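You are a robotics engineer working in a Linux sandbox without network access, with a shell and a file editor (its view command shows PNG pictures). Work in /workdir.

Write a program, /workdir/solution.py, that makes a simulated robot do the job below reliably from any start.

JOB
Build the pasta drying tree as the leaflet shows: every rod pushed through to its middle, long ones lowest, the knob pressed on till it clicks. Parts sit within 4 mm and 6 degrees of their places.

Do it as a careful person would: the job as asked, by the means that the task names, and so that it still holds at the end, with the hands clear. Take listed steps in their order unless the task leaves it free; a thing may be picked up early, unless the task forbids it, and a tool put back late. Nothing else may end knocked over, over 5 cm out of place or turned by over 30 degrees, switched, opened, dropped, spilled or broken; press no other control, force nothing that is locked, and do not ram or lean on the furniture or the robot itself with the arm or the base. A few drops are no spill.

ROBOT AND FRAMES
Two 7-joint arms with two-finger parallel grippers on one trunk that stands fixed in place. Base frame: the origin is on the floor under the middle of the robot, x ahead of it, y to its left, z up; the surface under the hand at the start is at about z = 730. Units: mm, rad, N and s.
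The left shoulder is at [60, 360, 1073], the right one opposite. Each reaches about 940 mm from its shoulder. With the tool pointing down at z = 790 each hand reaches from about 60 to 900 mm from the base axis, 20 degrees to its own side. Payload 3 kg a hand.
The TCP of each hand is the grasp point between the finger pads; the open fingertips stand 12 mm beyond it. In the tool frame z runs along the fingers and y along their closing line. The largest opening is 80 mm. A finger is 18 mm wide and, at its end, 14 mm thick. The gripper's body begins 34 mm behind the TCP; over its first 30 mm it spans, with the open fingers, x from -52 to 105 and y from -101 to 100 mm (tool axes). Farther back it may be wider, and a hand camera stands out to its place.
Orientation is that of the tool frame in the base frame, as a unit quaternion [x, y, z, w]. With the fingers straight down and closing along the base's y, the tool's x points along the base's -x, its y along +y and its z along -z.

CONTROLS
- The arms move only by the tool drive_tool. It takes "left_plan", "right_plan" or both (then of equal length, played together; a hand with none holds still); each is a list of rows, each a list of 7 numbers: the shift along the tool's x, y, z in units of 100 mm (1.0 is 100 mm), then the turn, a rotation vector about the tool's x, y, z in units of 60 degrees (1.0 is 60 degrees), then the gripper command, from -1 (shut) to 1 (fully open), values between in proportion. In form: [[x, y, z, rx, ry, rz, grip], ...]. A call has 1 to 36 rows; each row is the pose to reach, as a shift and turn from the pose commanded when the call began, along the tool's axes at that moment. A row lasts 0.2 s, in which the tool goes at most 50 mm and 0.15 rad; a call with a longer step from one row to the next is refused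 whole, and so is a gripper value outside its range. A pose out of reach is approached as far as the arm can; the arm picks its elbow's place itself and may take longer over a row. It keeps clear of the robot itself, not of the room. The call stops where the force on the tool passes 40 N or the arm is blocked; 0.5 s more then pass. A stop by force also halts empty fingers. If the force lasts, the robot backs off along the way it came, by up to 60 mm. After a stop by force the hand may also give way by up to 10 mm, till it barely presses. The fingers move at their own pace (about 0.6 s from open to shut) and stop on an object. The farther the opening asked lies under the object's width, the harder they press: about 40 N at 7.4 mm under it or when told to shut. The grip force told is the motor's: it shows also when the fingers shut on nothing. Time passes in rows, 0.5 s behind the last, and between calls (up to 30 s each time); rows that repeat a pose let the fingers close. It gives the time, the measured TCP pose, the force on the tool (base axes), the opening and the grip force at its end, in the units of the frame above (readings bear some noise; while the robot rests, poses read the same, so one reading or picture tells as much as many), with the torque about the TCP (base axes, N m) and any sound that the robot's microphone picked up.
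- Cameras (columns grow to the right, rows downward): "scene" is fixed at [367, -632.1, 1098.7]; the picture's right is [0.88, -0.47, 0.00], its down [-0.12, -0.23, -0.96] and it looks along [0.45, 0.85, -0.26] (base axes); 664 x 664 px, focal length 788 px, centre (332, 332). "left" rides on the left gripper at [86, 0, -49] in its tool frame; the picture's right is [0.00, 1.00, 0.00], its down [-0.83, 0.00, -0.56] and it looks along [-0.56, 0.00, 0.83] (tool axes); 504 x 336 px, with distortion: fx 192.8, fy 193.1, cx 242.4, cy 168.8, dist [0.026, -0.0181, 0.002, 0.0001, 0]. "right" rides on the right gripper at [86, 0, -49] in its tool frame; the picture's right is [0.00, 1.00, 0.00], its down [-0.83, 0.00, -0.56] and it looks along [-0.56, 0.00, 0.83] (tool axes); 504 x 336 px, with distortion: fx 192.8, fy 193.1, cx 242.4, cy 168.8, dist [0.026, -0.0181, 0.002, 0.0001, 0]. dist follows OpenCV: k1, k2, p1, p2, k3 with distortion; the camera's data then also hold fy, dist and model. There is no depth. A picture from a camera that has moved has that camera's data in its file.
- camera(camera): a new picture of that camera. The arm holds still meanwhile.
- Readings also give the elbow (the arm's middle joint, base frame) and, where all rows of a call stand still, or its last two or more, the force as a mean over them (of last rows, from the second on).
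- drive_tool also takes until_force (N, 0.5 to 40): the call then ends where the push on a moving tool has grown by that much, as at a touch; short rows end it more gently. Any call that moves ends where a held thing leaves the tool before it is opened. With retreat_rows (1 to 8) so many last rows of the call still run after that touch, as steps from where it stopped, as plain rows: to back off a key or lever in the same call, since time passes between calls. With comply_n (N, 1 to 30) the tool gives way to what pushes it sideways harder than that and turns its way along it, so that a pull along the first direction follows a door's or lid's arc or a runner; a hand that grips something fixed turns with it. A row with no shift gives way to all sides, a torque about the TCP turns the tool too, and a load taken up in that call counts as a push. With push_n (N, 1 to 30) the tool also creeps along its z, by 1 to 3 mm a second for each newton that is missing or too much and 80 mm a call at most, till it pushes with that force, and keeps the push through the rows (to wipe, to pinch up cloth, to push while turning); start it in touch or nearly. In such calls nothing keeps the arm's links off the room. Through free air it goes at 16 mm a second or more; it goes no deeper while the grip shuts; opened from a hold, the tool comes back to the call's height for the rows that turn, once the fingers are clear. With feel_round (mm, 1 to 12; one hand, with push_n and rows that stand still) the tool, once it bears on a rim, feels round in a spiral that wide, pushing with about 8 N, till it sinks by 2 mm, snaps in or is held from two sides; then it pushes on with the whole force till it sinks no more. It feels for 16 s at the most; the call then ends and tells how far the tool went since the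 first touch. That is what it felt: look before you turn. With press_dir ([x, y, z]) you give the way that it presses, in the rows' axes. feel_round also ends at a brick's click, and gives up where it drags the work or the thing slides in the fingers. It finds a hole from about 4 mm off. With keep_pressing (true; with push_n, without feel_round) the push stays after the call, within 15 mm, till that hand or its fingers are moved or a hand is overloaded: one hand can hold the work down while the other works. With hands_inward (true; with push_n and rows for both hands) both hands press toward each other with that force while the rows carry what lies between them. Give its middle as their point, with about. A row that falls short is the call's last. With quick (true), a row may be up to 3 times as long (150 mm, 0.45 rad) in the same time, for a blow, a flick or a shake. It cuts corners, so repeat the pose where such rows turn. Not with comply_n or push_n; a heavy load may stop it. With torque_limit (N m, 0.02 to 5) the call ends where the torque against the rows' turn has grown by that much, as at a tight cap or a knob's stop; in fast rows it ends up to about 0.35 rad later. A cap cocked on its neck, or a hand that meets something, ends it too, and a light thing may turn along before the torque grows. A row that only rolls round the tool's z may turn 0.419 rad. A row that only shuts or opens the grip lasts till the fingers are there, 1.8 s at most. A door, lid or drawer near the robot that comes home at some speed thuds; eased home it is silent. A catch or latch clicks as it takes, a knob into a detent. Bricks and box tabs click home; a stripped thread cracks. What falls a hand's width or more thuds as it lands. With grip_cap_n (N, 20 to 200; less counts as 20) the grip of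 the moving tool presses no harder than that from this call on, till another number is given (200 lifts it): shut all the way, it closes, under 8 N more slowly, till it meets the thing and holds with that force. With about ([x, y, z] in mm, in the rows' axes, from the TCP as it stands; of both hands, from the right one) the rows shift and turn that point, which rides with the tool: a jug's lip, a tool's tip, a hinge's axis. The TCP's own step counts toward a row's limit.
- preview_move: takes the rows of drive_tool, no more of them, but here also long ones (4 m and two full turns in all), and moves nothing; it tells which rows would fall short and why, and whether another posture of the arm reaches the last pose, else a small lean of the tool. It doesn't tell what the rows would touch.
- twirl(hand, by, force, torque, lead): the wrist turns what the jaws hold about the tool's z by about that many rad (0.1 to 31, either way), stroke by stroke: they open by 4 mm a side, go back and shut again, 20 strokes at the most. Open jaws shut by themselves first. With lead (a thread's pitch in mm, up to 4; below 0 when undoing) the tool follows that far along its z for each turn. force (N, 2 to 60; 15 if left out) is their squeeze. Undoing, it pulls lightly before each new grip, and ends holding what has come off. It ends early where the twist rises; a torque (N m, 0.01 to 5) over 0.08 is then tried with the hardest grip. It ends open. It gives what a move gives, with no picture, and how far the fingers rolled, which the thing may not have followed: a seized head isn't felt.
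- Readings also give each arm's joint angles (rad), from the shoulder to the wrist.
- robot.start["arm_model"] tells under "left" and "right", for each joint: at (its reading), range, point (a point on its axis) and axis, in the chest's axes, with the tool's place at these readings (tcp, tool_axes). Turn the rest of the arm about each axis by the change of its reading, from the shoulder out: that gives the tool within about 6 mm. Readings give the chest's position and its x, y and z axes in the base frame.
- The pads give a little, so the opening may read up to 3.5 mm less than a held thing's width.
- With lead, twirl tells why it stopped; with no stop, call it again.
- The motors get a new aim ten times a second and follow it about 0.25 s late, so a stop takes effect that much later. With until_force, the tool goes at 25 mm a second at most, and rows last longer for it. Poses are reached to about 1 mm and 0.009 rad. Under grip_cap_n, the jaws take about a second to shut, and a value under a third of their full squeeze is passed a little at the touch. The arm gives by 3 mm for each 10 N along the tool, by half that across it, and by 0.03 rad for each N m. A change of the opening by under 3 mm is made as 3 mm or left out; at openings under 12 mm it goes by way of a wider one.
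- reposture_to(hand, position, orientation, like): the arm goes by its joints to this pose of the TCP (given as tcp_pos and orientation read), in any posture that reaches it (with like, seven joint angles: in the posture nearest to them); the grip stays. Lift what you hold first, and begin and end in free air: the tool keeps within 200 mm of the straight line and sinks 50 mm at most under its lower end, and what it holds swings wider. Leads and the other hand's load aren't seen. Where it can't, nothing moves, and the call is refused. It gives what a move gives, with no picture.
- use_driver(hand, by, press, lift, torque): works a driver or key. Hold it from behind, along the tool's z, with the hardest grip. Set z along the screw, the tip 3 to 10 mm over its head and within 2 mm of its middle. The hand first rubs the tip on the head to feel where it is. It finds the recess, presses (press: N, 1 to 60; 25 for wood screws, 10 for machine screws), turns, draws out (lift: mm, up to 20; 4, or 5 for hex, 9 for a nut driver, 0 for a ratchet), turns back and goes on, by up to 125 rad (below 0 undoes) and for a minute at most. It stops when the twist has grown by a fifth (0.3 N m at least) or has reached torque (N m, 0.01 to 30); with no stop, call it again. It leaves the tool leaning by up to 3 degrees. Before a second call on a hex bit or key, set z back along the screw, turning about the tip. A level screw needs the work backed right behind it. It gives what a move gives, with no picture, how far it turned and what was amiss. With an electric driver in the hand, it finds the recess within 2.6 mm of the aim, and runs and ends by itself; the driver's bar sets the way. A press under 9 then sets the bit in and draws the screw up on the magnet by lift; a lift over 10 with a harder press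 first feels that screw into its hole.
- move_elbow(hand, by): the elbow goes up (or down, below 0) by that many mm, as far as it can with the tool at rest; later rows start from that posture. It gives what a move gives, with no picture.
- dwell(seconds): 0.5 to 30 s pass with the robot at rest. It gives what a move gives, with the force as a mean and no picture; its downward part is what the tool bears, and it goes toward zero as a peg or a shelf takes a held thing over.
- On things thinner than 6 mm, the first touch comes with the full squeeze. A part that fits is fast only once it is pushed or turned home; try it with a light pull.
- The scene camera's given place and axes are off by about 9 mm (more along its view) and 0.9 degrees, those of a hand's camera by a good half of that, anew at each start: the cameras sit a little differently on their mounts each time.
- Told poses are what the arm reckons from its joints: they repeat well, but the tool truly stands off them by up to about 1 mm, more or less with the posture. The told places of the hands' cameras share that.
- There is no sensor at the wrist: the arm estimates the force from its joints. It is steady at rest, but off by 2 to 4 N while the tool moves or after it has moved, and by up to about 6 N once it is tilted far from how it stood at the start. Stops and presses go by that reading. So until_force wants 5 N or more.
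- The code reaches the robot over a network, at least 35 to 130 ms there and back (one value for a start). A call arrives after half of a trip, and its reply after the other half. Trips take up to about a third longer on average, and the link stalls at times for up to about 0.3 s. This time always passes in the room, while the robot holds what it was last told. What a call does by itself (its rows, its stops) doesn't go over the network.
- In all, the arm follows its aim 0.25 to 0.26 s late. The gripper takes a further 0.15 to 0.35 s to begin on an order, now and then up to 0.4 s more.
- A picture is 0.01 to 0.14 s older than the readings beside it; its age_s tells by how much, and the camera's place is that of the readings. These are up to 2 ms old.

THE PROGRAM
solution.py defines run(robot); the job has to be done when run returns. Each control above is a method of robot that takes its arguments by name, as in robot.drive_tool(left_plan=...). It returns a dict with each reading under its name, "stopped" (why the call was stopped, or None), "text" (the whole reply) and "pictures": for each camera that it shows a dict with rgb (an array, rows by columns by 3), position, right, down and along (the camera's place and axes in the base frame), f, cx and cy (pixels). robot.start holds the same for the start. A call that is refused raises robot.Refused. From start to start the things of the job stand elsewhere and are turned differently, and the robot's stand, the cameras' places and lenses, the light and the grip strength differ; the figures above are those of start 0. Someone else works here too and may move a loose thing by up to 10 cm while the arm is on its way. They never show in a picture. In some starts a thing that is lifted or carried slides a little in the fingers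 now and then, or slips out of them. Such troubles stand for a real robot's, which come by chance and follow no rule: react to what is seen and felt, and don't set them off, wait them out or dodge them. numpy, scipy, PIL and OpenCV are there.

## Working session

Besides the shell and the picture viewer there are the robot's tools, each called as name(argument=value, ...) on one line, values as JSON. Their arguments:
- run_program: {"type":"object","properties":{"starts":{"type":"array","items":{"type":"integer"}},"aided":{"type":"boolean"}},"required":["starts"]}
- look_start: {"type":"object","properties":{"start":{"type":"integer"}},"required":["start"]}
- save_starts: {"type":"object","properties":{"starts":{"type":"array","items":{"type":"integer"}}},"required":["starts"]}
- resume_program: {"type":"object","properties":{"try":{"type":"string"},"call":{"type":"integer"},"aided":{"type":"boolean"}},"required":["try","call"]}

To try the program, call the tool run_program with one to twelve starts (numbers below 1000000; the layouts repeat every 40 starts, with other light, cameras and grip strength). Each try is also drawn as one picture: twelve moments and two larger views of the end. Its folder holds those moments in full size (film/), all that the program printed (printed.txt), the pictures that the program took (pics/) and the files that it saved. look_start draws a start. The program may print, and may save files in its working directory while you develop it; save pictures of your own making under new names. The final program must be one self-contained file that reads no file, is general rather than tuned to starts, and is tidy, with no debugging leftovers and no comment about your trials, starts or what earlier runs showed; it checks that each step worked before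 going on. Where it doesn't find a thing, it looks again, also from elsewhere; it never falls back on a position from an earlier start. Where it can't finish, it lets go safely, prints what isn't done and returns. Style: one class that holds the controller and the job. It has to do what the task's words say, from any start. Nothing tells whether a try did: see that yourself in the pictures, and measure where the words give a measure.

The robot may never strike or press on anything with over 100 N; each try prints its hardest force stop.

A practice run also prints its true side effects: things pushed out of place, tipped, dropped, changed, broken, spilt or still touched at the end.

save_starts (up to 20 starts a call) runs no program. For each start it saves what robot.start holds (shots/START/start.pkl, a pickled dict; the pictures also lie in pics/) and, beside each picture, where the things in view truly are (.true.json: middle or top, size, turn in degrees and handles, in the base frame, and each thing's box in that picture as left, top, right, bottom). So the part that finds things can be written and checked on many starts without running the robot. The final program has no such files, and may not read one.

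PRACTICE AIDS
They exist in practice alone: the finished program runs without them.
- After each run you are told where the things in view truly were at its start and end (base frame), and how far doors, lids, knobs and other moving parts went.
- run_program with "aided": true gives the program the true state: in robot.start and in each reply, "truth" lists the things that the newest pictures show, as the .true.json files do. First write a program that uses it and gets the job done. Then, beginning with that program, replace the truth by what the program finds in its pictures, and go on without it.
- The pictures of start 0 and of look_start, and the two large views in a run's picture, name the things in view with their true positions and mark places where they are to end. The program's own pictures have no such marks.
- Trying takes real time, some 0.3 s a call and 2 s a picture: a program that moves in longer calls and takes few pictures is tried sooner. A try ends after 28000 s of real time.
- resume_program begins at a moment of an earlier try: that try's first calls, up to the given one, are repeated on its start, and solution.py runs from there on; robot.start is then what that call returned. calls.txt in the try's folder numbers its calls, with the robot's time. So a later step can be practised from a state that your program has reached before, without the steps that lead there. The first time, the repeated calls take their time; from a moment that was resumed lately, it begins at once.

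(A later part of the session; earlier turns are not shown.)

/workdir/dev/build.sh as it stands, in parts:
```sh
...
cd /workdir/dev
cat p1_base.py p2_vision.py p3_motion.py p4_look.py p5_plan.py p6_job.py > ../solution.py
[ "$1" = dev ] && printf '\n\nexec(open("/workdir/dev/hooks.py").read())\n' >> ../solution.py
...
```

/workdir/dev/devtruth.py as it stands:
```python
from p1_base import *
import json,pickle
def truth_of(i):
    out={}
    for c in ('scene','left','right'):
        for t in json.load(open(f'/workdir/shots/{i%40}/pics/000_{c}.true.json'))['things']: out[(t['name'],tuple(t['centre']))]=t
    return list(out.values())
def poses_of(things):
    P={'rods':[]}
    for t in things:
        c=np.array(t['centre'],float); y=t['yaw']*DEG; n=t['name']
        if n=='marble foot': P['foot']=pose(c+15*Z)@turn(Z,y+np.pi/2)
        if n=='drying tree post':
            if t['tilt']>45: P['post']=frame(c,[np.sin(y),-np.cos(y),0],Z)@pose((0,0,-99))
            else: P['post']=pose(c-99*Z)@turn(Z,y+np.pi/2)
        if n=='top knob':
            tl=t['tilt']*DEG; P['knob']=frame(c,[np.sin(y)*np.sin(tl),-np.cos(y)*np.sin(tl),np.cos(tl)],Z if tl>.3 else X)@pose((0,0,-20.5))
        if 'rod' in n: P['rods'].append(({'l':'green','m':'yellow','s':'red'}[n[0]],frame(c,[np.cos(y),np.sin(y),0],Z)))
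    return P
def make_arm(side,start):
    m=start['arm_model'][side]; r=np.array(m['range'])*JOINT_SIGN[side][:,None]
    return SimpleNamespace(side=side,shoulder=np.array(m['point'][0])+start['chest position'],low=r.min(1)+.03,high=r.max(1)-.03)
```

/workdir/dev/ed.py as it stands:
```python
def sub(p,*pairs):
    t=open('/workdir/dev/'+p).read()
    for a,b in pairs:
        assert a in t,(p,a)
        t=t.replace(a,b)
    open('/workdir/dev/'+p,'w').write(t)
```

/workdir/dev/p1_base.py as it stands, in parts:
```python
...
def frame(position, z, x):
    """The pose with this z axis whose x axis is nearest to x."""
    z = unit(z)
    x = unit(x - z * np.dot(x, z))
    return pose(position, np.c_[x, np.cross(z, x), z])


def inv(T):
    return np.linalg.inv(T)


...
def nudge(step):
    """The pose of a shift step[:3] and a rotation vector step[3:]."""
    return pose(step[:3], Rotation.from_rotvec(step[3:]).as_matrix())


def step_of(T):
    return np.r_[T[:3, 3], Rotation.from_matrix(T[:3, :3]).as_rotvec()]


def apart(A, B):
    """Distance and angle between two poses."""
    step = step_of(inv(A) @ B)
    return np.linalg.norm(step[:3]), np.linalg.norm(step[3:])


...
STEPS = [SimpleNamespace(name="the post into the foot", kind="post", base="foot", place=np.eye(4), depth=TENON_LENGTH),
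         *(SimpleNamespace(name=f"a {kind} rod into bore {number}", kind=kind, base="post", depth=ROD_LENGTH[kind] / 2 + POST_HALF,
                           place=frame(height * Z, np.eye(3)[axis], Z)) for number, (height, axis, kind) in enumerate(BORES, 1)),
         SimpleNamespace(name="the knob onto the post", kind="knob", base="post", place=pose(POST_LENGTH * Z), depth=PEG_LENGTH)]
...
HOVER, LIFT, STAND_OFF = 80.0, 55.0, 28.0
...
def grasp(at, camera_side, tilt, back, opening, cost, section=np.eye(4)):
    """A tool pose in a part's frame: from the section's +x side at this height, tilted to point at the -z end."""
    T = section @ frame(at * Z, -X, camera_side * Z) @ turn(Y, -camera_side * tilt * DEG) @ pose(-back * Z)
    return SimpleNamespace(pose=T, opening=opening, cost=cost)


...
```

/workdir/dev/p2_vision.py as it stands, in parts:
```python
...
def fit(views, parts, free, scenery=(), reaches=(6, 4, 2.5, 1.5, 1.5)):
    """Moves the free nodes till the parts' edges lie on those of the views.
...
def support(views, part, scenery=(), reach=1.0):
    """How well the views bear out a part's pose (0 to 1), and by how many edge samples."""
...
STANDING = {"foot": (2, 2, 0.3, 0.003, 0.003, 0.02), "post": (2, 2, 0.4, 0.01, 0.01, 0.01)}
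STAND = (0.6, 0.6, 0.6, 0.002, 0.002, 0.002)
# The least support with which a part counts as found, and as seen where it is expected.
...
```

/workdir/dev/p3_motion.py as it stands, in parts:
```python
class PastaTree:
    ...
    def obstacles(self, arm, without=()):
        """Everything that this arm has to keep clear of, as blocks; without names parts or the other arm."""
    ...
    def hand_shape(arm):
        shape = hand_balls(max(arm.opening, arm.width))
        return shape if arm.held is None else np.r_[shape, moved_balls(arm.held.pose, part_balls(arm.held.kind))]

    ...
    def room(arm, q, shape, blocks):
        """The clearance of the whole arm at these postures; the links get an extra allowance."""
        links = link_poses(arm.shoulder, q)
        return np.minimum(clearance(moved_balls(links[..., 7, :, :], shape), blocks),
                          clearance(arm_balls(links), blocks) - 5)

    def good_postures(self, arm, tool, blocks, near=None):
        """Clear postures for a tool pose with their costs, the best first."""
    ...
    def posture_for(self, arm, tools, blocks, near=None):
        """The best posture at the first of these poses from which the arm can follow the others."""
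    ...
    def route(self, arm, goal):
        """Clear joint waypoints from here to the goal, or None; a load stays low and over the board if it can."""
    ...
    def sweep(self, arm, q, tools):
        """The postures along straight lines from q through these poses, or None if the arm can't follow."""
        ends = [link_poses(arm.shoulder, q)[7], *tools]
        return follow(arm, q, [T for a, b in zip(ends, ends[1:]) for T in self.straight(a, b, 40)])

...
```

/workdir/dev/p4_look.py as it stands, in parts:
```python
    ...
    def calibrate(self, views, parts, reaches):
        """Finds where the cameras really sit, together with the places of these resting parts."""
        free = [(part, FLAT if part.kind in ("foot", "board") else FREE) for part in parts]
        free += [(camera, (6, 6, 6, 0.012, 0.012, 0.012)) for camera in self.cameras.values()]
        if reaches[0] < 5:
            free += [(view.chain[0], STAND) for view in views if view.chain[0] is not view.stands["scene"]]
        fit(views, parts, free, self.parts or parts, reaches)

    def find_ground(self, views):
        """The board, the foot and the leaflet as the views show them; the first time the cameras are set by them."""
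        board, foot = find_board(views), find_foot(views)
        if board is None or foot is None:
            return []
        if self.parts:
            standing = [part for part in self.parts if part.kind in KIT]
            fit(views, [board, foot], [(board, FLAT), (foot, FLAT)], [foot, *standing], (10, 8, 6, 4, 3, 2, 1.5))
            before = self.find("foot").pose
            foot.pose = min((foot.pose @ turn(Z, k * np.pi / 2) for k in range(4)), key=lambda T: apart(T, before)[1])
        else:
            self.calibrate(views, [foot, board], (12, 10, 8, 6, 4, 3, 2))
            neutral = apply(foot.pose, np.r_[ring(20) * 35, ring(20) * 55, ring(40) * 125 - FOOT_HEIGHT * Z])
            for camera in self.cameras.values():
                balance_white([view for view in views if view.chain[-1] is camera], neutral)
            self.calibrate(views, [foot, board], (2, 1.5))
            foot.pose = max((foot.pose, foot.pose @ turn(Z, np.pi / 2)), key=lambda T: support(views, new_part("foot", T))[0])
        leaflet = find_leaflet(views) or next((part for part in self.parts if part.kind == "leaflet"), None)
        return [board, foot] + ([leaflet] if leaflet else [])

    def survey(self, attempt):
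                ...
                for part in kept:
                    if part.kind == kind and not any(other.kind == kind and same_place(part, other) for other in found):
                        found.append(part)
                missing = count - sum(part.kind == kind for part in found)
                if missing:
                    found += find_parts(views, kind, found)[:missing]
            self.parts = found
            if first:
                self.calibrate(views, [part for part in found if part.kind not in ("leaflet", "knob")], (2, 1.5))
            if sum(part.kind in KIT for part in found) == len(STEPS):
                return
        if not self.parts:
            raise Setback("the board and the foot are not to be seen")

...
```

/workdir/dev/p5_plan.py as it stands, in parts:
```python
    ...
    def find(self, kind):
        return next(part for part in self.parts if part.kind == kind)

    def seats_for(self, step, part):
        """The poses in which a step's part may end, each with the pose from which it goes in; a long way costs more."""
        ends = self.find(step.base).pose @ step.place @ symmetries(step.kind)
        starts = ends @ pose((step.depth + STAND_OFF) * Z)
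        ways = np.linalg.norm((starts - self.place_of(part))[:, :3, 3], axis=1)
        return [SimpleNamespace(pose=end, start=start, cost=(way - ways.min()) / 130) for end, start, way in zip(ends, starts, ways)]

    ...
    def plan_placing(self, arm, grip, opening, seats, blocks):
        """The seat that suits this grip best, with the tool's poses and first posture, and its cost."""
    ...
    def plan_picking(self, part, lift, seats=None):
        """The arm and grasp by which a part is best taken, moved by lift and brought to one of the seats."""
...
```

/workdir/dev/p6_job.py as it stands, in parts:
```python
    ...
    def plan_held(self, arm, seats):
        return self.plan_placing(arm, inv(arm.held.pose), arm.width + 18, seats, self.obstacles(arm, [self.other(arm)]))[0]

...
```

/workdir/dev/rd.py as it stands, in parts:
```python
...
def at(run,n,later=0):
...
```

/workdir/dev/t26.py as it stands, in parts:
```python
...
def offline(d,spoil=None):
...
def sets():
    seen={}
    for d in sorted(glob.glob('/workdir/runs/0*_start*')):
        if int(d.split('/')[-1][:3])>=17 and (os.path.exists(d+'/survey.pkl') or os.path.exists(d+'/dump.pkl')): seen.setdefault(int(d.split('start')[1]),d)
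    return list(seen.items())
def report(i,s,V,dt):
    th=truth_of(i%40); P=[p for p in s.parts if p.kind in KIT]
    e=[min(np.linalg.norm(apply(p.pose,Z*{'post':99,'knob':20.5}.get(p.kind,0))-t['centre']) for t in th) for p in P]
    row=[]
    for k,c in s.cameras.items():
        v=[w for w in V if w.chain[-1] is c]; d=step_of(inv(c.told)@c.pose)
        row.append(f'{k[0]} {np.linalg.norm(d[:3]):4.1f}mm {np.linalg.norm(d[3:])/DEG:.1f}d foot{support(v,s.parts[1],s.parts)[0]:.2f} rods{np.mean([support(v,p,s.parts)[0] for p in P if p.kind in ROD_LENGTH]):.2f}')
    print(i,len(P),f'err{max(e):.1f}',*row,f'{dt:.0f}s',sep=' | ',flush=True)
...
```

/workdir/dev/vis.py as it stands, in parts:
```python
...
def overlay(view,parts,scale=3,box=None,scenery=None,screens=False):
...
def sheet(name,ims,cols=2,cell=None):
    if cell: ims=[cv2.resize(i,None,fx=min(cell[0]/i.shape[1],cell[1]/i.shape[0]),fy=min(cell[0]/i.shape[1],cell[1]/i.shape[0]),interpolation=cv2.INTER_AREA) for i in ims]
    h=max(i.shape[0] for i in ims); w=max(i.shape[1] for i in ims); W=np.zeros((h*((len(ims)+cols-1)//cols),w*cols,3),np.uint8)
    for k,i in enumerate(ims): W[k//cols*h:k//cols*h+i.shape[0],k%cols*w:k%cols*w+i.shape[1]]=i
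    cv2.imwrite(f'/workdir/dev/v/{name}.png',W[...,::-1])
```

```bash
cd /workdir/dev && cat > /tmp/e.py <<'EOF'
from ed import sub
sub('p4_look.py',
('''        free += [(camera, (6, 6, 6, 0.012, 0.012, 0.012)) for camera in self.cameras.values()]
''','''        free += [(camera, MOUNTED) for camera in self.cameras.values()]
'''),
('''    def find_ground(self, views):
''','''    def aim_scene_camera(self, views, parts):
        """The scene camera may be far off what is told: fits it to these parts from several aims and keeps the best."""
        scene, results = self.cameras["scene"], []
        views = [view for view in views if view.chain[-1] is scene][-1:]
        aims = itertools.product(np.linspace(-0.044, 0.044, 5), repeat=2)
        for scene.pose in [scene.pose, *(scene.told @ nudge((0, 0, 0, *aim, 0)) for aim in aims)]:
            fit(views, parts, [(scene, MOUNTED)], parts, (10, 6, 4, 3, 2))
            results.append((sum(support(views, part, parts)[0] for part in parts), scene.pose))
        scene.pose = max(results, key=lambda result: result[0])[1]

    def find_ground(self, views):
'''),
('''            self.calibrate(views, [foot, board], (12, 10, 8, 6, 4, 3, 2))
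''','''            close = [view for view in views if view.chain[-1] is not self.cameras["scene"]]
            self.calibrate(close, [foot, board], (16, 12, 10, 8, 6, 4, 3, 2))
            self.aim_scene_camera(views, [foot, board])
'''),
('''                self.calibrate(views, [part for part in found if part.kind not in ("leaflet", "knob")], (2, 1.5))
''','''                sharp = [part for part in found if part.kind not in ("leaflet", "knob")]
                self.aim_scene_camera(views, sharp)
                self.calibrate(views, sharp, (2, 1.5))
'''))
sub('p2_vision.py',('''STAND = (0.6,''','''MOUNTED = (6, 6, 6, 0.012, 0.012, 0.012)
STAND = (0.6,'''))
EOF
PYTHONPATH=. python3 /tmp/e.py
cat > t27.py <<'EOF'
"""stress test of the calibration: told camera poses spoilt anew"""
from t26 import *
k0=int(sys.argv[1]); rng=np.random.default_rng(k0)
for i,d in sets()[k0::2]:
    t=time.time(); s,V=offline(d); report(i,s,V,time.time()-t)
    true={k:step_of(inv(c.told)@c.pose) for k,c in s.cameras.items()}; good={k:c.pose for k,c in s.cameras.items()}
    for r in range(int(sys.argv[2])):
        sp={k:step_of(nudge(true[k])@nudge(rng.normal(size=6)*np.array([7,7,12,.014,.014,.014] if k=='scene' else [6,6,8,.008,.008,.008]))) for k in true}
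        t=time.time(); s,V=offline(d,sp); print('     ',end=''); report([round(apart(c.pose,good[k])[0],1) for k,c in s.cameras.items()].__repr__().replace('np.float64','') and i,s,V,time.time()-t)
EOF
export OMP_NUM_THREADS=1 OPENBLAS_NUM_THREADS=1; (python3 t27.py 0 1 > /tmp/a.txt 2>&1 &  python3 t27.py 1 1 > /tmp/b.txt 2>&1; wait); cat /tmp/a.txt /tmp/b.txt
```

```text
40 | 8 | err1.6 | l  9.0mm 0.3d foot0.79 rods0.38 | r 10.9mm 0.5d foot0.78 rods0.54 | s 11.9mm 0.9d foot0.53 rods0.40 | 22s
     40 | 8 | err1.6 | l  5.2mm 0.3d foot0.79 rods0.38 | r 11.1mm 0.6d foot0.78 rods0.54 | s 21.7mm 0.8d foot0.53 rods0.40 | 20s
42 | 8 | err2.4 | l  3.4mm 0.2d foot0.81 rods0.42 | r  4.7mm 0.5d foot0.82 rods0.58 | s  8.8mm 0.5d foot0.57 rods0.45 | 20s
     42 | 8 | err2.2 | l  6.7mm 0.7d foot0.81 rods0.42 | r  8.0mm 0.5d foot0.82 rods0.58 | s  6.0mm 0.5d foot0.58 rods0.45 | 20s
44 | 8 | err4.1 | l 10.9mm 0.3d foot0.74 rods0.48 | r  7.9mm 0.4d foot0.72 rods0.54 | s 11.9mm 0.8d foot0.47 rods0.40 | 23s
     44 | 8 | err4.4 | l  7.4mm 1.1d foot0.74 rods0.48 | r  9.7mm 1.1d foot0.72 rods0.54 | s 15.3mm 1.1d foot0.47 rods0.40 | 24s
46 | 8 | err2.1 | l 14.2mm 0.1d foot0.74 rods0.33 | r  4.9mm 0.5d foot0.76 rods0.52 | s  5.5mm 1.5d foot0.59 rods0.41 | 25s
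     46 | 8 | err1.8 | l  8.5mm 0.7d foot0.74 rods0.33 | r 15.7mm 0.3d foot0.76 rods0.52 | s 14.7mm 1.9d foot0.59 rods0.41 | 24s
48 | 8 | err2.1 | l 12.1mm 0.7d foot0.80 rods0.41 | r  3.0mm 0.4d foot0.76 rods0.55 | s  8.0mm 0.7d foot0.66 rods0.51 | 23s
     48 | 8 | err2.1 | l 16.0mm 0.8d foot0.80 rods0.41 | r 12.0mm 0.6d foot0.76 rods0.55 | s 11.4mm 1.8d foot0.66 rods0.51 | 23s
50 | 8 | err1.4 | l  3.0mm 0.2d foot0.77 rods0.39 | r  2.5mm 0.5d foot0.82 rods0.56 | s  6.4mm 1.2d foot0.47 rods0.42 | 24s
     50 | 8 | err1.5 | l 10.2mm 0.6d foot0.77 rods0.39 | r 11.3mm 0.8d foot0.82 rods0.56 | s 12.9mm 1.3d foot0.47 rods0.42 | 23s
52 | 8 | err1.6 | l  3.4mm 0.4d foot0.75 rods0.42 | r  9.5mm 0.5d foot0.81 rods0.55 | s 15.0mm 0.5d foot0.52 rods0.45 | 22s
     52 | 8 | err1.7 | l 14.3mm 0.1d foot0.75 rods0.42 | r 13.0mm 0.8d foot0.81 rods0.55 | s  7.7mm 1.3d foot0.52 rods0.45 | 22s
54 | 8 | err1.3 | l  1.7mm 0.6d foot0.78 rods0.40 | r  5.9mm 0.7d foot0.73 rods0.48 | s 17.4mm 1.5d foot0.52 rods0.54 | 23s
     54 | 8 | err1.3 | l  9.8mm 0.7d foot0.78 rods0.39 | r  8.1mm 0.9d foot0.73 rods0.48 | s 17.8mm 0.5d foot0.52 rods0.54 | 23s
67 | 8 | err1.8 | l  8.4mm 0.8d foot0.75 rods0.42 | r  3.2mm 0.9d foot0.76 rods0.55 | s  7.5mm 1.3d foot0.47 rods0.37 | 21s
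     67 | 8 | err1.8 | l 15.5mm 0.6d foot0.75 rods0.42 | r  7.0mm 0.7d foot0.76 rods0.55 | s 14.2mm 2.0d foot0.47 rods0.37 | 22s
82 | 8 | err1.3 | l  9.9mm 0.5d foot0.77 rods0.39 | r  4.3mm 0.2d foot0.75 rods0.47 | s  2.3mm 1.1d foot0.50 rods0.40 | 23s
     82 | 8 | err1.5 | l 14.9mm 0.6d foot0.77 rods0.39 | r 14.2mm 0.5d foot0.75 rods0.47 | s 18.0mm 1.7d foot0.50 rods0.40 | 21s
94 | 8 | err1.5 | l  7.7mm 0.6d foot0.80 rods0.45 | r  7.0mm 0.2d foot0.78 rods0.52 | s  6.9mm 0.9d foot0.56 rods0.37 | 22s
     94 | 8 | err1.5 | l  7.9mm 0.3d foot0.80 rods0.45 | r  9.2mm 1.1d foot0.78 rods0.52 | s  7.9mm 1.7d foot0.56 rods0.37 | 21s
41 | 8 | err2.4 | l  9.3mm 0.9d foot0.76 rods0.39 | r 10.4mm 0.8d foot0.79 rods0.56 | s 12.0mm 0.8d foot0.51 rods0.48 | 21s
     41 | 8 | err2.5 | l  6.0mm 0.7d foot0.76 rods0.39 | r  5.6mm 0.3d foot0.79 rods0.56 | s  7.4mm 0.5d foot0.51 rods0.48 | 20s
43 | 8 | err1.7 | l  7.7mm 0.5d foot0.78 rods0.42 | r 15.9mm 0.3d foot0.79 rods0.52 | s  6.2mm 0.6d foot0.55 rods0.44 | 21s
     43 | 8 | err1.7 | l  4.8mm 0.8d foot0.78 rods0.42 | r 19.7mm 0.2d foot0.79 rods0.52 | s 17.1mm 1.8d foot0.55 rods0.44 | 22s
45 | 8 | err1.2 | l  8.4mm 0.6d foot0.82 rods0.50 | r  6.6mm 0.3d foot0.79 rods0.52 | s 14.3mm 0.5d foot0.60 rods0.36 | 23s
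     45 | 8 | err1.1 | l 10.3mm 0.6d foot0.82 rods0.50 | r  5.8mm 0.2d foot0.79 rods0.52 | s  8.3mm 1.0d foot0.60 rods0.36 | 22s
47 | 8 | err1.6 | l  5.8mm 0.2d foot0.74 rods0.36 | r  9.0mm 0.3d foot0.77 rods0.49 | s 12.6mm 0.7d foot0.49 rods0.51 | 24s
     47 | 8 | err1.8 | l 10.9mm 0.6d foot0.74 rods0.36 | r  8.0mm 0.6d foot0.77 rods0.49 | s 20.4mm 1.0d foot0.49 rods0.51 | 24s
49 | 8 | err1.5 | l  6.2mm 0.5d foot0.76 rods0.40 | r  6.2mm 0.8d foot0.78 rods0.50 | s  8.1mm 1.2d foot0.53 rods0.44 | 21s
     49 | 8 | err1.7 | l  6.8mm 0.8d foot0.76 rods0.40 | r  6.8mm 0.9d foot0.78 rods0.50 | s 10.5mm 0.6d foot0.53 rods0.44 | 22s
51 | 8 | err1.6 | l  4.9mm 0.3d foot0.78 rods0.39 | r  5.6mm 0.5d foot0.77 rods0.57 | s 13.8mm 0.6d foot0.48 rods0.45 | 23s
     51 | 8 | err1.8 | l  5.7mm 1.1d foot0.78 rods0.39 | r 11.4mm 0.6d foot0.77 rods0.57 | s 14.7mm 1.3d foot0.47 rods0.45 | 23s
76 | 8 | err1.5 | l  9.4mm 0.3d foot0.80 rods0.43 | r  7.5mm 0.3d foot0.75 rods0.52 | s 19.3mm 0.8d foot0.42 rods0.38 | 21s
     76 | 8 | err1.6 | l 11.8mm 0.4d foot0.80 rods0.43 | r  5.7mm 0.6d foot0.75 rods0.52 | s 33.0mm 2.2d foot0.42 rods0.38 | 21s
57 | 8 | err2.3 | l  6.1mm 0.7d foot0.76 rods0.43 | r  8.7mm 0.4d foot0.72 rods0.47 | s 10.5mm 0.6d foot0.59 rods0.41 | 22s
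     57 | 8 | err2.5 | l 10.4mm 0.4d foot0.76 rods0.43 | r  3.3mm 0.6d foot0.72 rods0.47 | s 14.9mm 1.2d foot0.59 rods0.40 | 22s
80 | 8 | err2.2 | l  2.0mm 0.5d foot0.74 rods0.43 | r  5.0mm 0.3d foot0.70 rods0.49 | s 11.3mm 0.8d foot0.50 rods0.43 | 21s
     80 | 8 | err2.5 | l  4.3mm 0.7d foot0.74 rods0.43 | r 10.1mm 0.8d foot0.70 rods0.49 | s 24.9mm 0.7d foot0.50 rods0.43 | 22s
90 | 8 | err1.2 | l  9.8mm 0.9d foot0.80 rods0.43 | r 15.7mm 0.2d foot0.78 rods0.49 | s  7.1mm 0.7d foot0.64 rods0.46 | 23s
     90 | 8 | err1.2 | l  6.8mm 0.9d foot0.80 rods0.43 | r  3.7mm 0.1d foot0.78 rods0.49 | s 14.0mm 1.5d foot0.64 rods0.46 | 22s
```

```bash
cd /workdir/dev; L=../runs/028_start57/log.txt; grep -n SETBACK $L | cut -c1-60; awk '$1>285 && $1<330' $L | cut -c1-220; echo ...; awk '$1>530 && $1<600' $L | cut -c1-220; echo ...; awk '$1>675' $L | cut -c1-330
```

```text
94: 324.9 SETBACK the post or the part for it is not where i
157: 554.2 SETBACK there is no clear way for the left arm ['
180: 713.1 SETBACK the post or the part for it is not where 
 286.7  meas#53 out=67.6 tip [-0.7  0.5] ang=0.27 s 0.38/74 0.56/73 0.32/16 0.53/153 0.60/28 0.27/12 base [724.9  64.5 896.3] F [ 2.5 -1.6  0.1]
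 289.9  meas#54 out=16.8 tip [-1.3  0.4] ang=0.22 s 0.48/75 0.57/63 0.01/1 0.54/153 0.56/31 0.29/12 base [725.   64.1 896.4] F [ 0.6 -2.1  1.2]
 291.8  meas#55 out=0.2 tip [0.2 0.3] ang=0.23 s 0.49/75 0.58/60 0.27/9 0.55/153 0.57/31 0.29/12 base [725.1  64.  896.5] F [ 1.5 -0.7 -0.8]
 295.6  meas#56 out=0.4 tip [-0.6  0.9] ang=0.25 s 0.43/113 0.44/62 0.41/19 0.55/153 0.41/50 0.29/12 base [725.1  64.  896.5] F 
 295.6 DO a yellow rod into bore 4
 295.6 plan yellow right at81 tilt15 cam+1 lean-0 op28 c1.1 0s at [ 639.3 -291.1  763. ]
 300.3  refit#57 yellow  s=0.40 n=216 moved [0.2 0.2 1. ] [-0.1  0.1 -0. ]
 303.0  refit#58 yellow  s=0.42 n=215 moved [-0.  -0.3 -0.5] [ 0. -0. -0.]
 307.2  took w 8.9 err [-0.7 -0.1  0.3]
 308.8  refit#59 yellow held s=0.50 n=121 moved [-1.  -0.   0.2] [-0.   0.4 -0. ]
 315.8  route 1s [[720, -293, 814], [588, -58, 817], [569, -27, 866], [571, 67, 918]]
 324.9  watch 0s cam [ 695.1  230.  1026.7] holder z [ 0.3  0.2 -0.9]
 324.9  refit#60 yellow held s=0.35 n=265 moved [-1.9  0.1  1.9] [ 0.2 -0.5 -0. ]
 324.9  refit#60 yellow held s=0.43 n=257 moved [0.7 0.1 0.6] [ 0.  -0.3  0. ]
 324.9 SETBACK the post or the part for it is not where it should be ['do', 'enter', 'align', 'measure']
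...
 533.5  meas#98 out=-0.0 tip [-0.6  0.5] ang=0.33 s 0.52/89 0.40/61 0.00/0 0.38/145 0.41/52 0.00/0 base [725.1  63.9 962. ] F 
 533.5 DO the knob onto the post
 533.5 plan knob left at27 tilt10 cam+1 lean0 op49 c2.8 1s at [610.3 259.6 761.1]
 542.2  refit#99 knob  s=0.47 n=100 moved [0.9 0.6 2.5] [0.5 0.1 0. ]
 545.1  refit#100 knob  s=0.36 n=56 moved [-0.1  0.1 -1.5] [-0.1  0.1 -0. ]
 549.4  took w 29.4 err [-1.5  0.1  0.6]
 554.2  route 14s None
 554.2  route 14s None
 554.2 SETBACK there is no clear way for the left arm ['do', 'enter', 'approach', 'travel']
 587.9 LAY DOWN
 587.9  route 0s [[636, 263, 815], [643, 235, 824]]
 593.2  drive left False stopped in row 8 (left hand): the force on the tool changed by as much as was asked; the c [] F [-0.7  0.7  1.2] left 4.4 w 29.4 []
...
 686.8  watch 1s cam [ 520.5   66.2 1014.6] holder z [-0.  -1.  -0.2]
 695.1  watch 2s cam [684.  -96.9 985.7] holder z [-0.  -1.  -0.2]
 695.1  refit#111 knob held s=0.23 n=125 moved [-1.   1.6  1.9] [3.3 2.  0.1]
 695.1  meas#111 out=42.8 tip [3.9 2.6] ang=9.32 s 0.27/40 0.16/48 0.00/0 0.20/26 0.31/58 0.00/0 base [724.8  63.6 982.3] F [-0.7 -3.8  2. ]
 697.9  meas#112 out=17.4 tip [-1.7 -2.5] ang=7.29 s 0.24/47 0.29/38 0.00/0 0.09/17 0.33/57 0.00/0 base [725.6  63.3 982.2] F [-1.1 -2.9  1.8]
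 699.9  meas#113 out=18.3 tip [0.9 1.4] ang=3.09 s 0.27/43 0.23/43 0.00/0 0.11/27 0.35/57 0.00/0 base [725.4  63.4 982.2] F [-1.1 -3.2  1.1]
 701.5  meas#114 out=18.0 tip [-1.  -1.2] ang=2.80 s 0.25/47 0.25/40 0.00/0 0.10/20 0.33/56 0.00/0 base [725.5  63.2 982.2] F [-1.  -4.1  1.3]
 703.1  meas#115 out=18.1 tip [0.2 0.7] ang=2.52 s 0.29/44 0.23/43 0.00/0 0.14/27 0.32/56 0.00/0 base [725.3  63.2 982.3] F [-0.9 -3.7  1.3]
 705.0  meas#116 out=4.8 tip [2.9 3.2] ang=8.73 s 0.30/35 0.25/38 0.00/0 0.29/27 0.32/54 0.00/0 base [726.6  64.5 982.2] F [-1.4 -2.9  3.6]
 708.3  drive left True None ['heard: snap'] F [-2.7 -2.3 18.7] left 6.9 w 29.3 []
 713.1  refit#117 knob  s=0.22 n=110 moved [ 2.7 -1.   2.4] [-3.8 -4.8  0.2]
 713.1 SETBACK the post or the part for it is not where it should be ['do', 'measure']
 760.0  refit#124 knob  s=0.36 n=156 moved [-3.7 -0.2 -2. ] [-2.1  5.1 -0.1]
 760.0 SURVEY 13s [('foot', 725, 64, 772), ('leaflet', 957, -30, 730), ('post', 725, 63, 872), ('green', 725, 62, 851), ('green', 725, 63, 874), ('yellow', 725, 63, 896), ('yellow', 725, 63, 918), ('red', 724, 64, 962), ('red', 724, 62, 941), ('knob', 724, 64, 1001)] [0.8, 1.6, -0.1, 0.6, -0.2, 1.2, 0.3, -2.0]
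```

```bash
cd /workdir/dev && cat > t28.py <<'EOF'
from rd import *
run,n=sys.argv[1],int(sys.argv[2]); later=int(sys.argv[3]) if len(sys.argv)>3 else 0
s,V=at(run,n,later)
for p in s.parts:
    if p.kind in('post','knob') or p.hand: print(p.kind,['%.2f/%d'%support([v],p,s.parts) for v in V],'%.2f'%support(V,p,s.parts)[0])
ims=[]
for v in V:
    o=overlay(v,[p for p in s.parts if p.kind not in('board','leaflet')],2,scenery=s.parts,screens=True)
    ims.append(o if v.rgb.shape[0]<400 else o[300:1000,200:1250])
sheet('m',ims,2,(900,600))
EOF
python3 t28.py 028_start57 60
```

```text
post ['0.39/91', '0.38/34', '0.03/222'] 0.18
yellow ['0.17/94', '0.56/86', '0.01/75'] 0.27
knob ['0.00/0', '0.26/36', '0.18/49'] 0.24
```

View /workdir/dev/v/m.png

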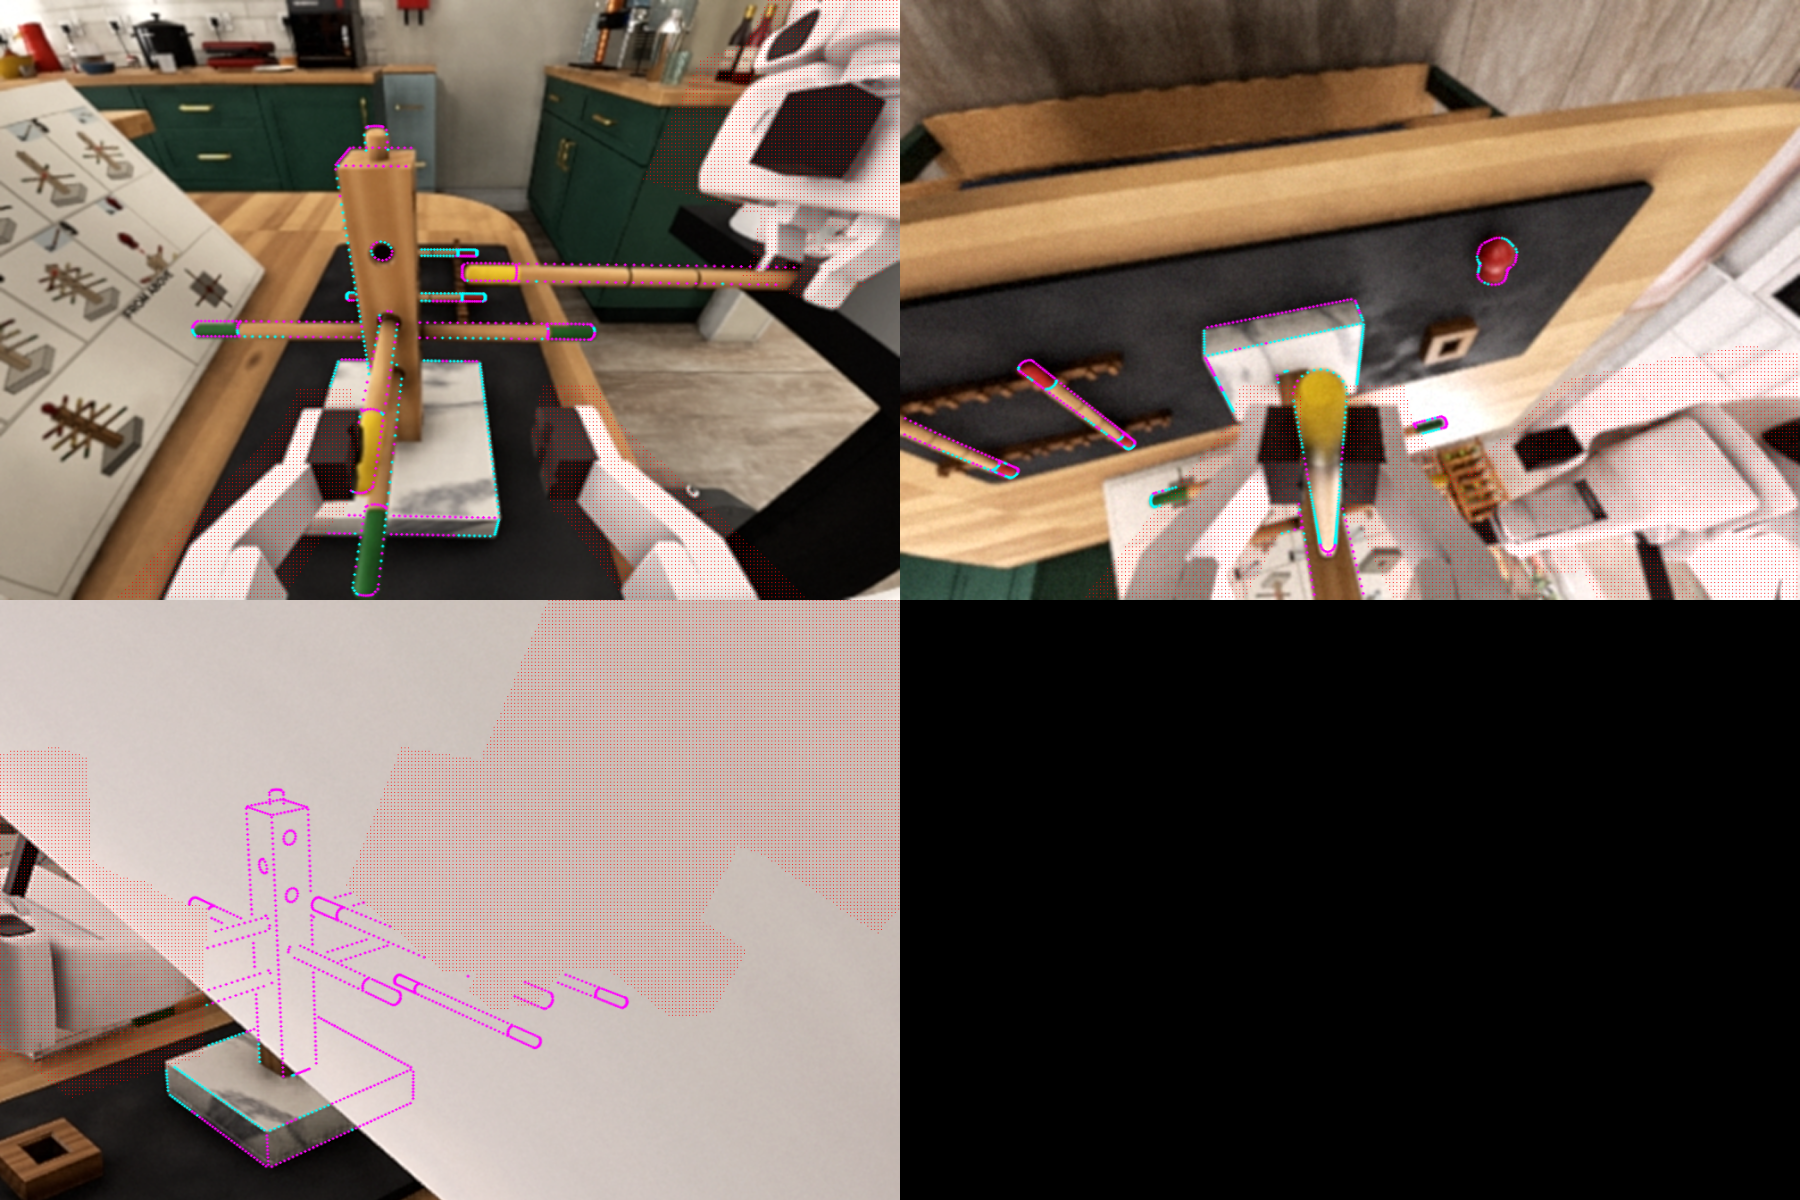

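```bash
cd /workdir/dev && python3 t28.py 028_start57 115 1
```

```text
post ['0.13/27', '0.32/57', '0.00/0'] 0.28
knob ['0.29/44', '0.20/43', '0.00/0'] 0.27
```

View /workdir/dev/v/m.png

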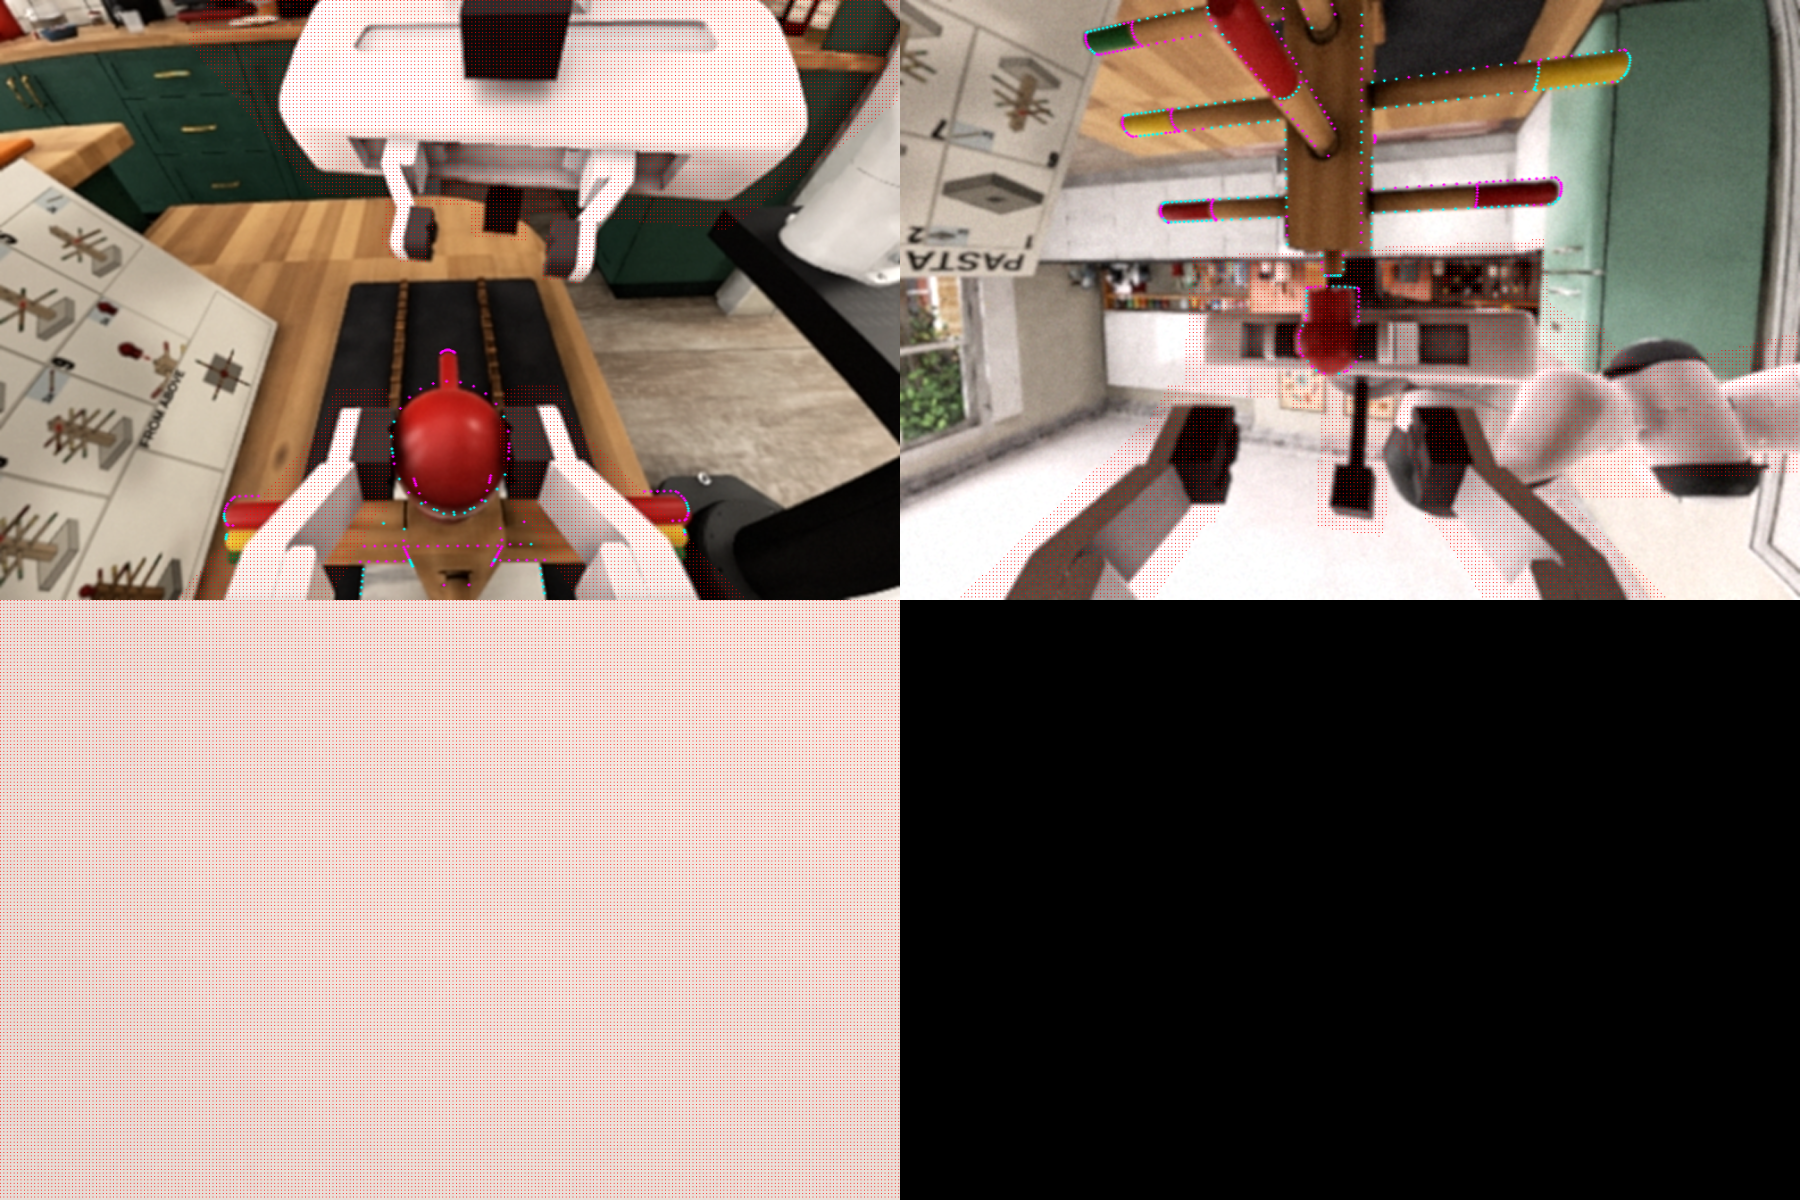

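```bash
cd /workdir/dev && cat > t29.py <<'EOF'
from rd import *
s,V=at('028_start57',100,0)
knob=s.find('knob'); step=STEPS[-1]; a=s.arms['left']; o=s.arms['right']
print(a.tool[:3,3],a.q,o.tool[:3,3],o.q)
s0,_=at('028_start57',98,0); s0.parts=s.parts
plan,c=s0.plan_picking(knob,LIFT*Z,s0.seats_for(step,knob)); print(c,plan.q,plan.tools[1])
knob.pose=plan.turned
path=s.sweep(a,a.q,plan.tools[1:]); a.q=path[-1]; a.aim=a.tool=plan.tools[2]; a.opening=0; a.width=29.4
knob.pose,knob.hand,a.held=inv(plan.grasp.pose),a,knob
p=s.plan_held(a,s.seats_for(step,knob)); print(a.q,'->',p.q); print(p.tools[0])
shape,blocks=s.hand_shape(a),s.obstacles(a)
print('room',s.room(a,np.array([a.q,p.q]),shape,blocks),s.room(a,np.linspace(a.q,p.q,20),shape,blocks).round())
for k in range(3):
    t=time.time(); r=s.route(a,p.q); print(None if r is None else len(r),time.time()-t)
EOF
python3 t29.py
```

```text
[597.9 258.7 800.4] [-0.34  0.47  0.16  2.37  0.2   0.06 -0.52] [ 624.5   44.7 1040.1] [ 0.35  0.32  0.28  1.86 -0.07  0.61  0.7 ]
2.430307956200417 [-0.37  0.34  0.18  2.42  0.18  0.14 -0.5 ] [[ -0.96  -0.12   0.26 607.68]
 [ -0.11   0.99   0.03 259.65]
 [ -0.26   0.    -0.97 761.8 ]
 [  0.     0.     0.     1.  ]]
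[-0.31  0.43  0.14  2.34  0.19  0.12 -0.5 ] -> [ 0.72  1.12 -1.29  1.69 -0.51  0.75 -1.3 ]
[[  -0.     -1.     -0.02  725.03]
 [  -0.17    0.02   -0.98   67.94]
 [   0.99   -0.     -0.17 1048.65]
 [   0.      0.      0.      1.  ]]
room [55.96 15.56] [ 56.  42.  29.  18.   9.   1.  -5.  -7.  -7.  -2.  -5. -12. -25. -28. -38. -30. -23. -16.  -4.  16.]
3 1.098506212234497
5 1.937239170074463
3 2.4043679237365723
```

```bash
cd /workdir/dev && cat >> t29.py <<'EOF'
place=frame((430,-500,1110),-Z,-X); o.q,_=s.posture_for(o,[place],s.obstacles(o,[a]),o.q); o.aim=o.tool=place
s2,_=at('028_start57',99,0); 
for name,kn in (('a',s2.find('knob')),):
  for k in range(6):
    p=s.plan_held(a,s.seats_for(step,knob))
    t=time.time(); r=s.route(a,p.q); print(None if r is None else len(r),time.time()-t)
# the alternatives at the goal
q,cost=s.good_postures(a,p.tools[0],s.obstacles(a,[o]))
print(len(q)); print(np.c_[q,cost,s.room(a,q,shape,s.obstacles(a))][:60:5])
for seat in s.seats_for(step,knob):
    r=s.plan_placing(a,inv(knob.pose),47,[seat],s.obstacles(a,[o]))
    if r[0] is not None: print(round(r[1],2),r[0].q,s.room(a,r[0].q[None],shape,s.obstacles(a)))
EOF
python3 t29.py | tail -32
```

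```text
 [   0.      0.      0.      1.  ]]
room [55.96 15.56] [ 56.  42.  29.  18.   9.   1.  -5.  -7.  -7.  -2.  -5. -12. -25. -28. -38. -30. -23. -16.  -4.  16.]
3 1.0240719318389893
5 1.904412031173706
3 2.24094295501709
None 16.42798113822937
2 13.907938003540039
3 13.101130485534668
3 13.524393796920776
3 0.9732985496520996
3 12.927274227142334
77
[[ 0.72  1.12 -1.29  1.69 -0.51  0.75 -1.3   0.14 28.64]
 [ 0.64  0.95 -1.12  1.66 -0.79  0.85 -1.16  0.14 28.64]
 [ 0.39  0.71 -0.73  1.63 -1.15  1.06 -1.02  0.17 28.64]
 [ 0.78  1.33 -1.43  1.71 -0.15  0.68 -1.51  0.39 28.64]
 [-2.42 -1.12  1.86  1.69 -0.51  0.75 -1.3   0.52 28.64]
 [-2.37 -1.3   1.73  1.7  -0.21  0.69 -1.48  0.58 28.64]
 [-0.92  0.9   1.07  1.64 -2.1   1.85 -1.06  0.73 28.64]
 [-0.97  0.98  1.17  1.65 -2.19  1.91 -1.09  0.95 28.64]
 [-1.01  1.05  1.24  1.65 -2.28  1.96 -1.13  1.15 28.64]
 [-1.03  1.12  1.3   1.66 -2.36  2.01 -1.16  1.35 28.64]
 [ 2.11 -1.12 -1.84  1.66 -2.36  2.01 -1.16  1.6  28.64]
 [ 0.79  1.53 -1.54  1.7   0.19  0.69 -1.72  1.95 28.64]]
2.25 [-0.54  0.47 -0.11  1.79  1.75  1.16  0.9 ] [28.64]
0.99 [-0.11  0.75 -0.78  1.6   1.87  1.7   1.  ] [28.64]
1.19 [-0.3   0.88 -0.65  1.3   1.74  1.9   1.03] [28.64]
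0.57 [ 0.52  1.06 -1.05  1.39 -0.58  1.2  -1.27] [28.64]
0.47 [ 0.72  1.12 -1.29  1.69 -0.51  0.75 -1.3 ] [28.64]
0.65 [ 0.8   1.15 -1.4   1.88 -0.62  0.34 -1.23] [28.64]
1.02 [ 0.74  0.99 -1.38  1.85 -1.51  0.16 -0.57] [28.64]
1.18 [-0.04  0.37 -0.36  1.91 -2.37  0.59 -0.47] [28.64]
```

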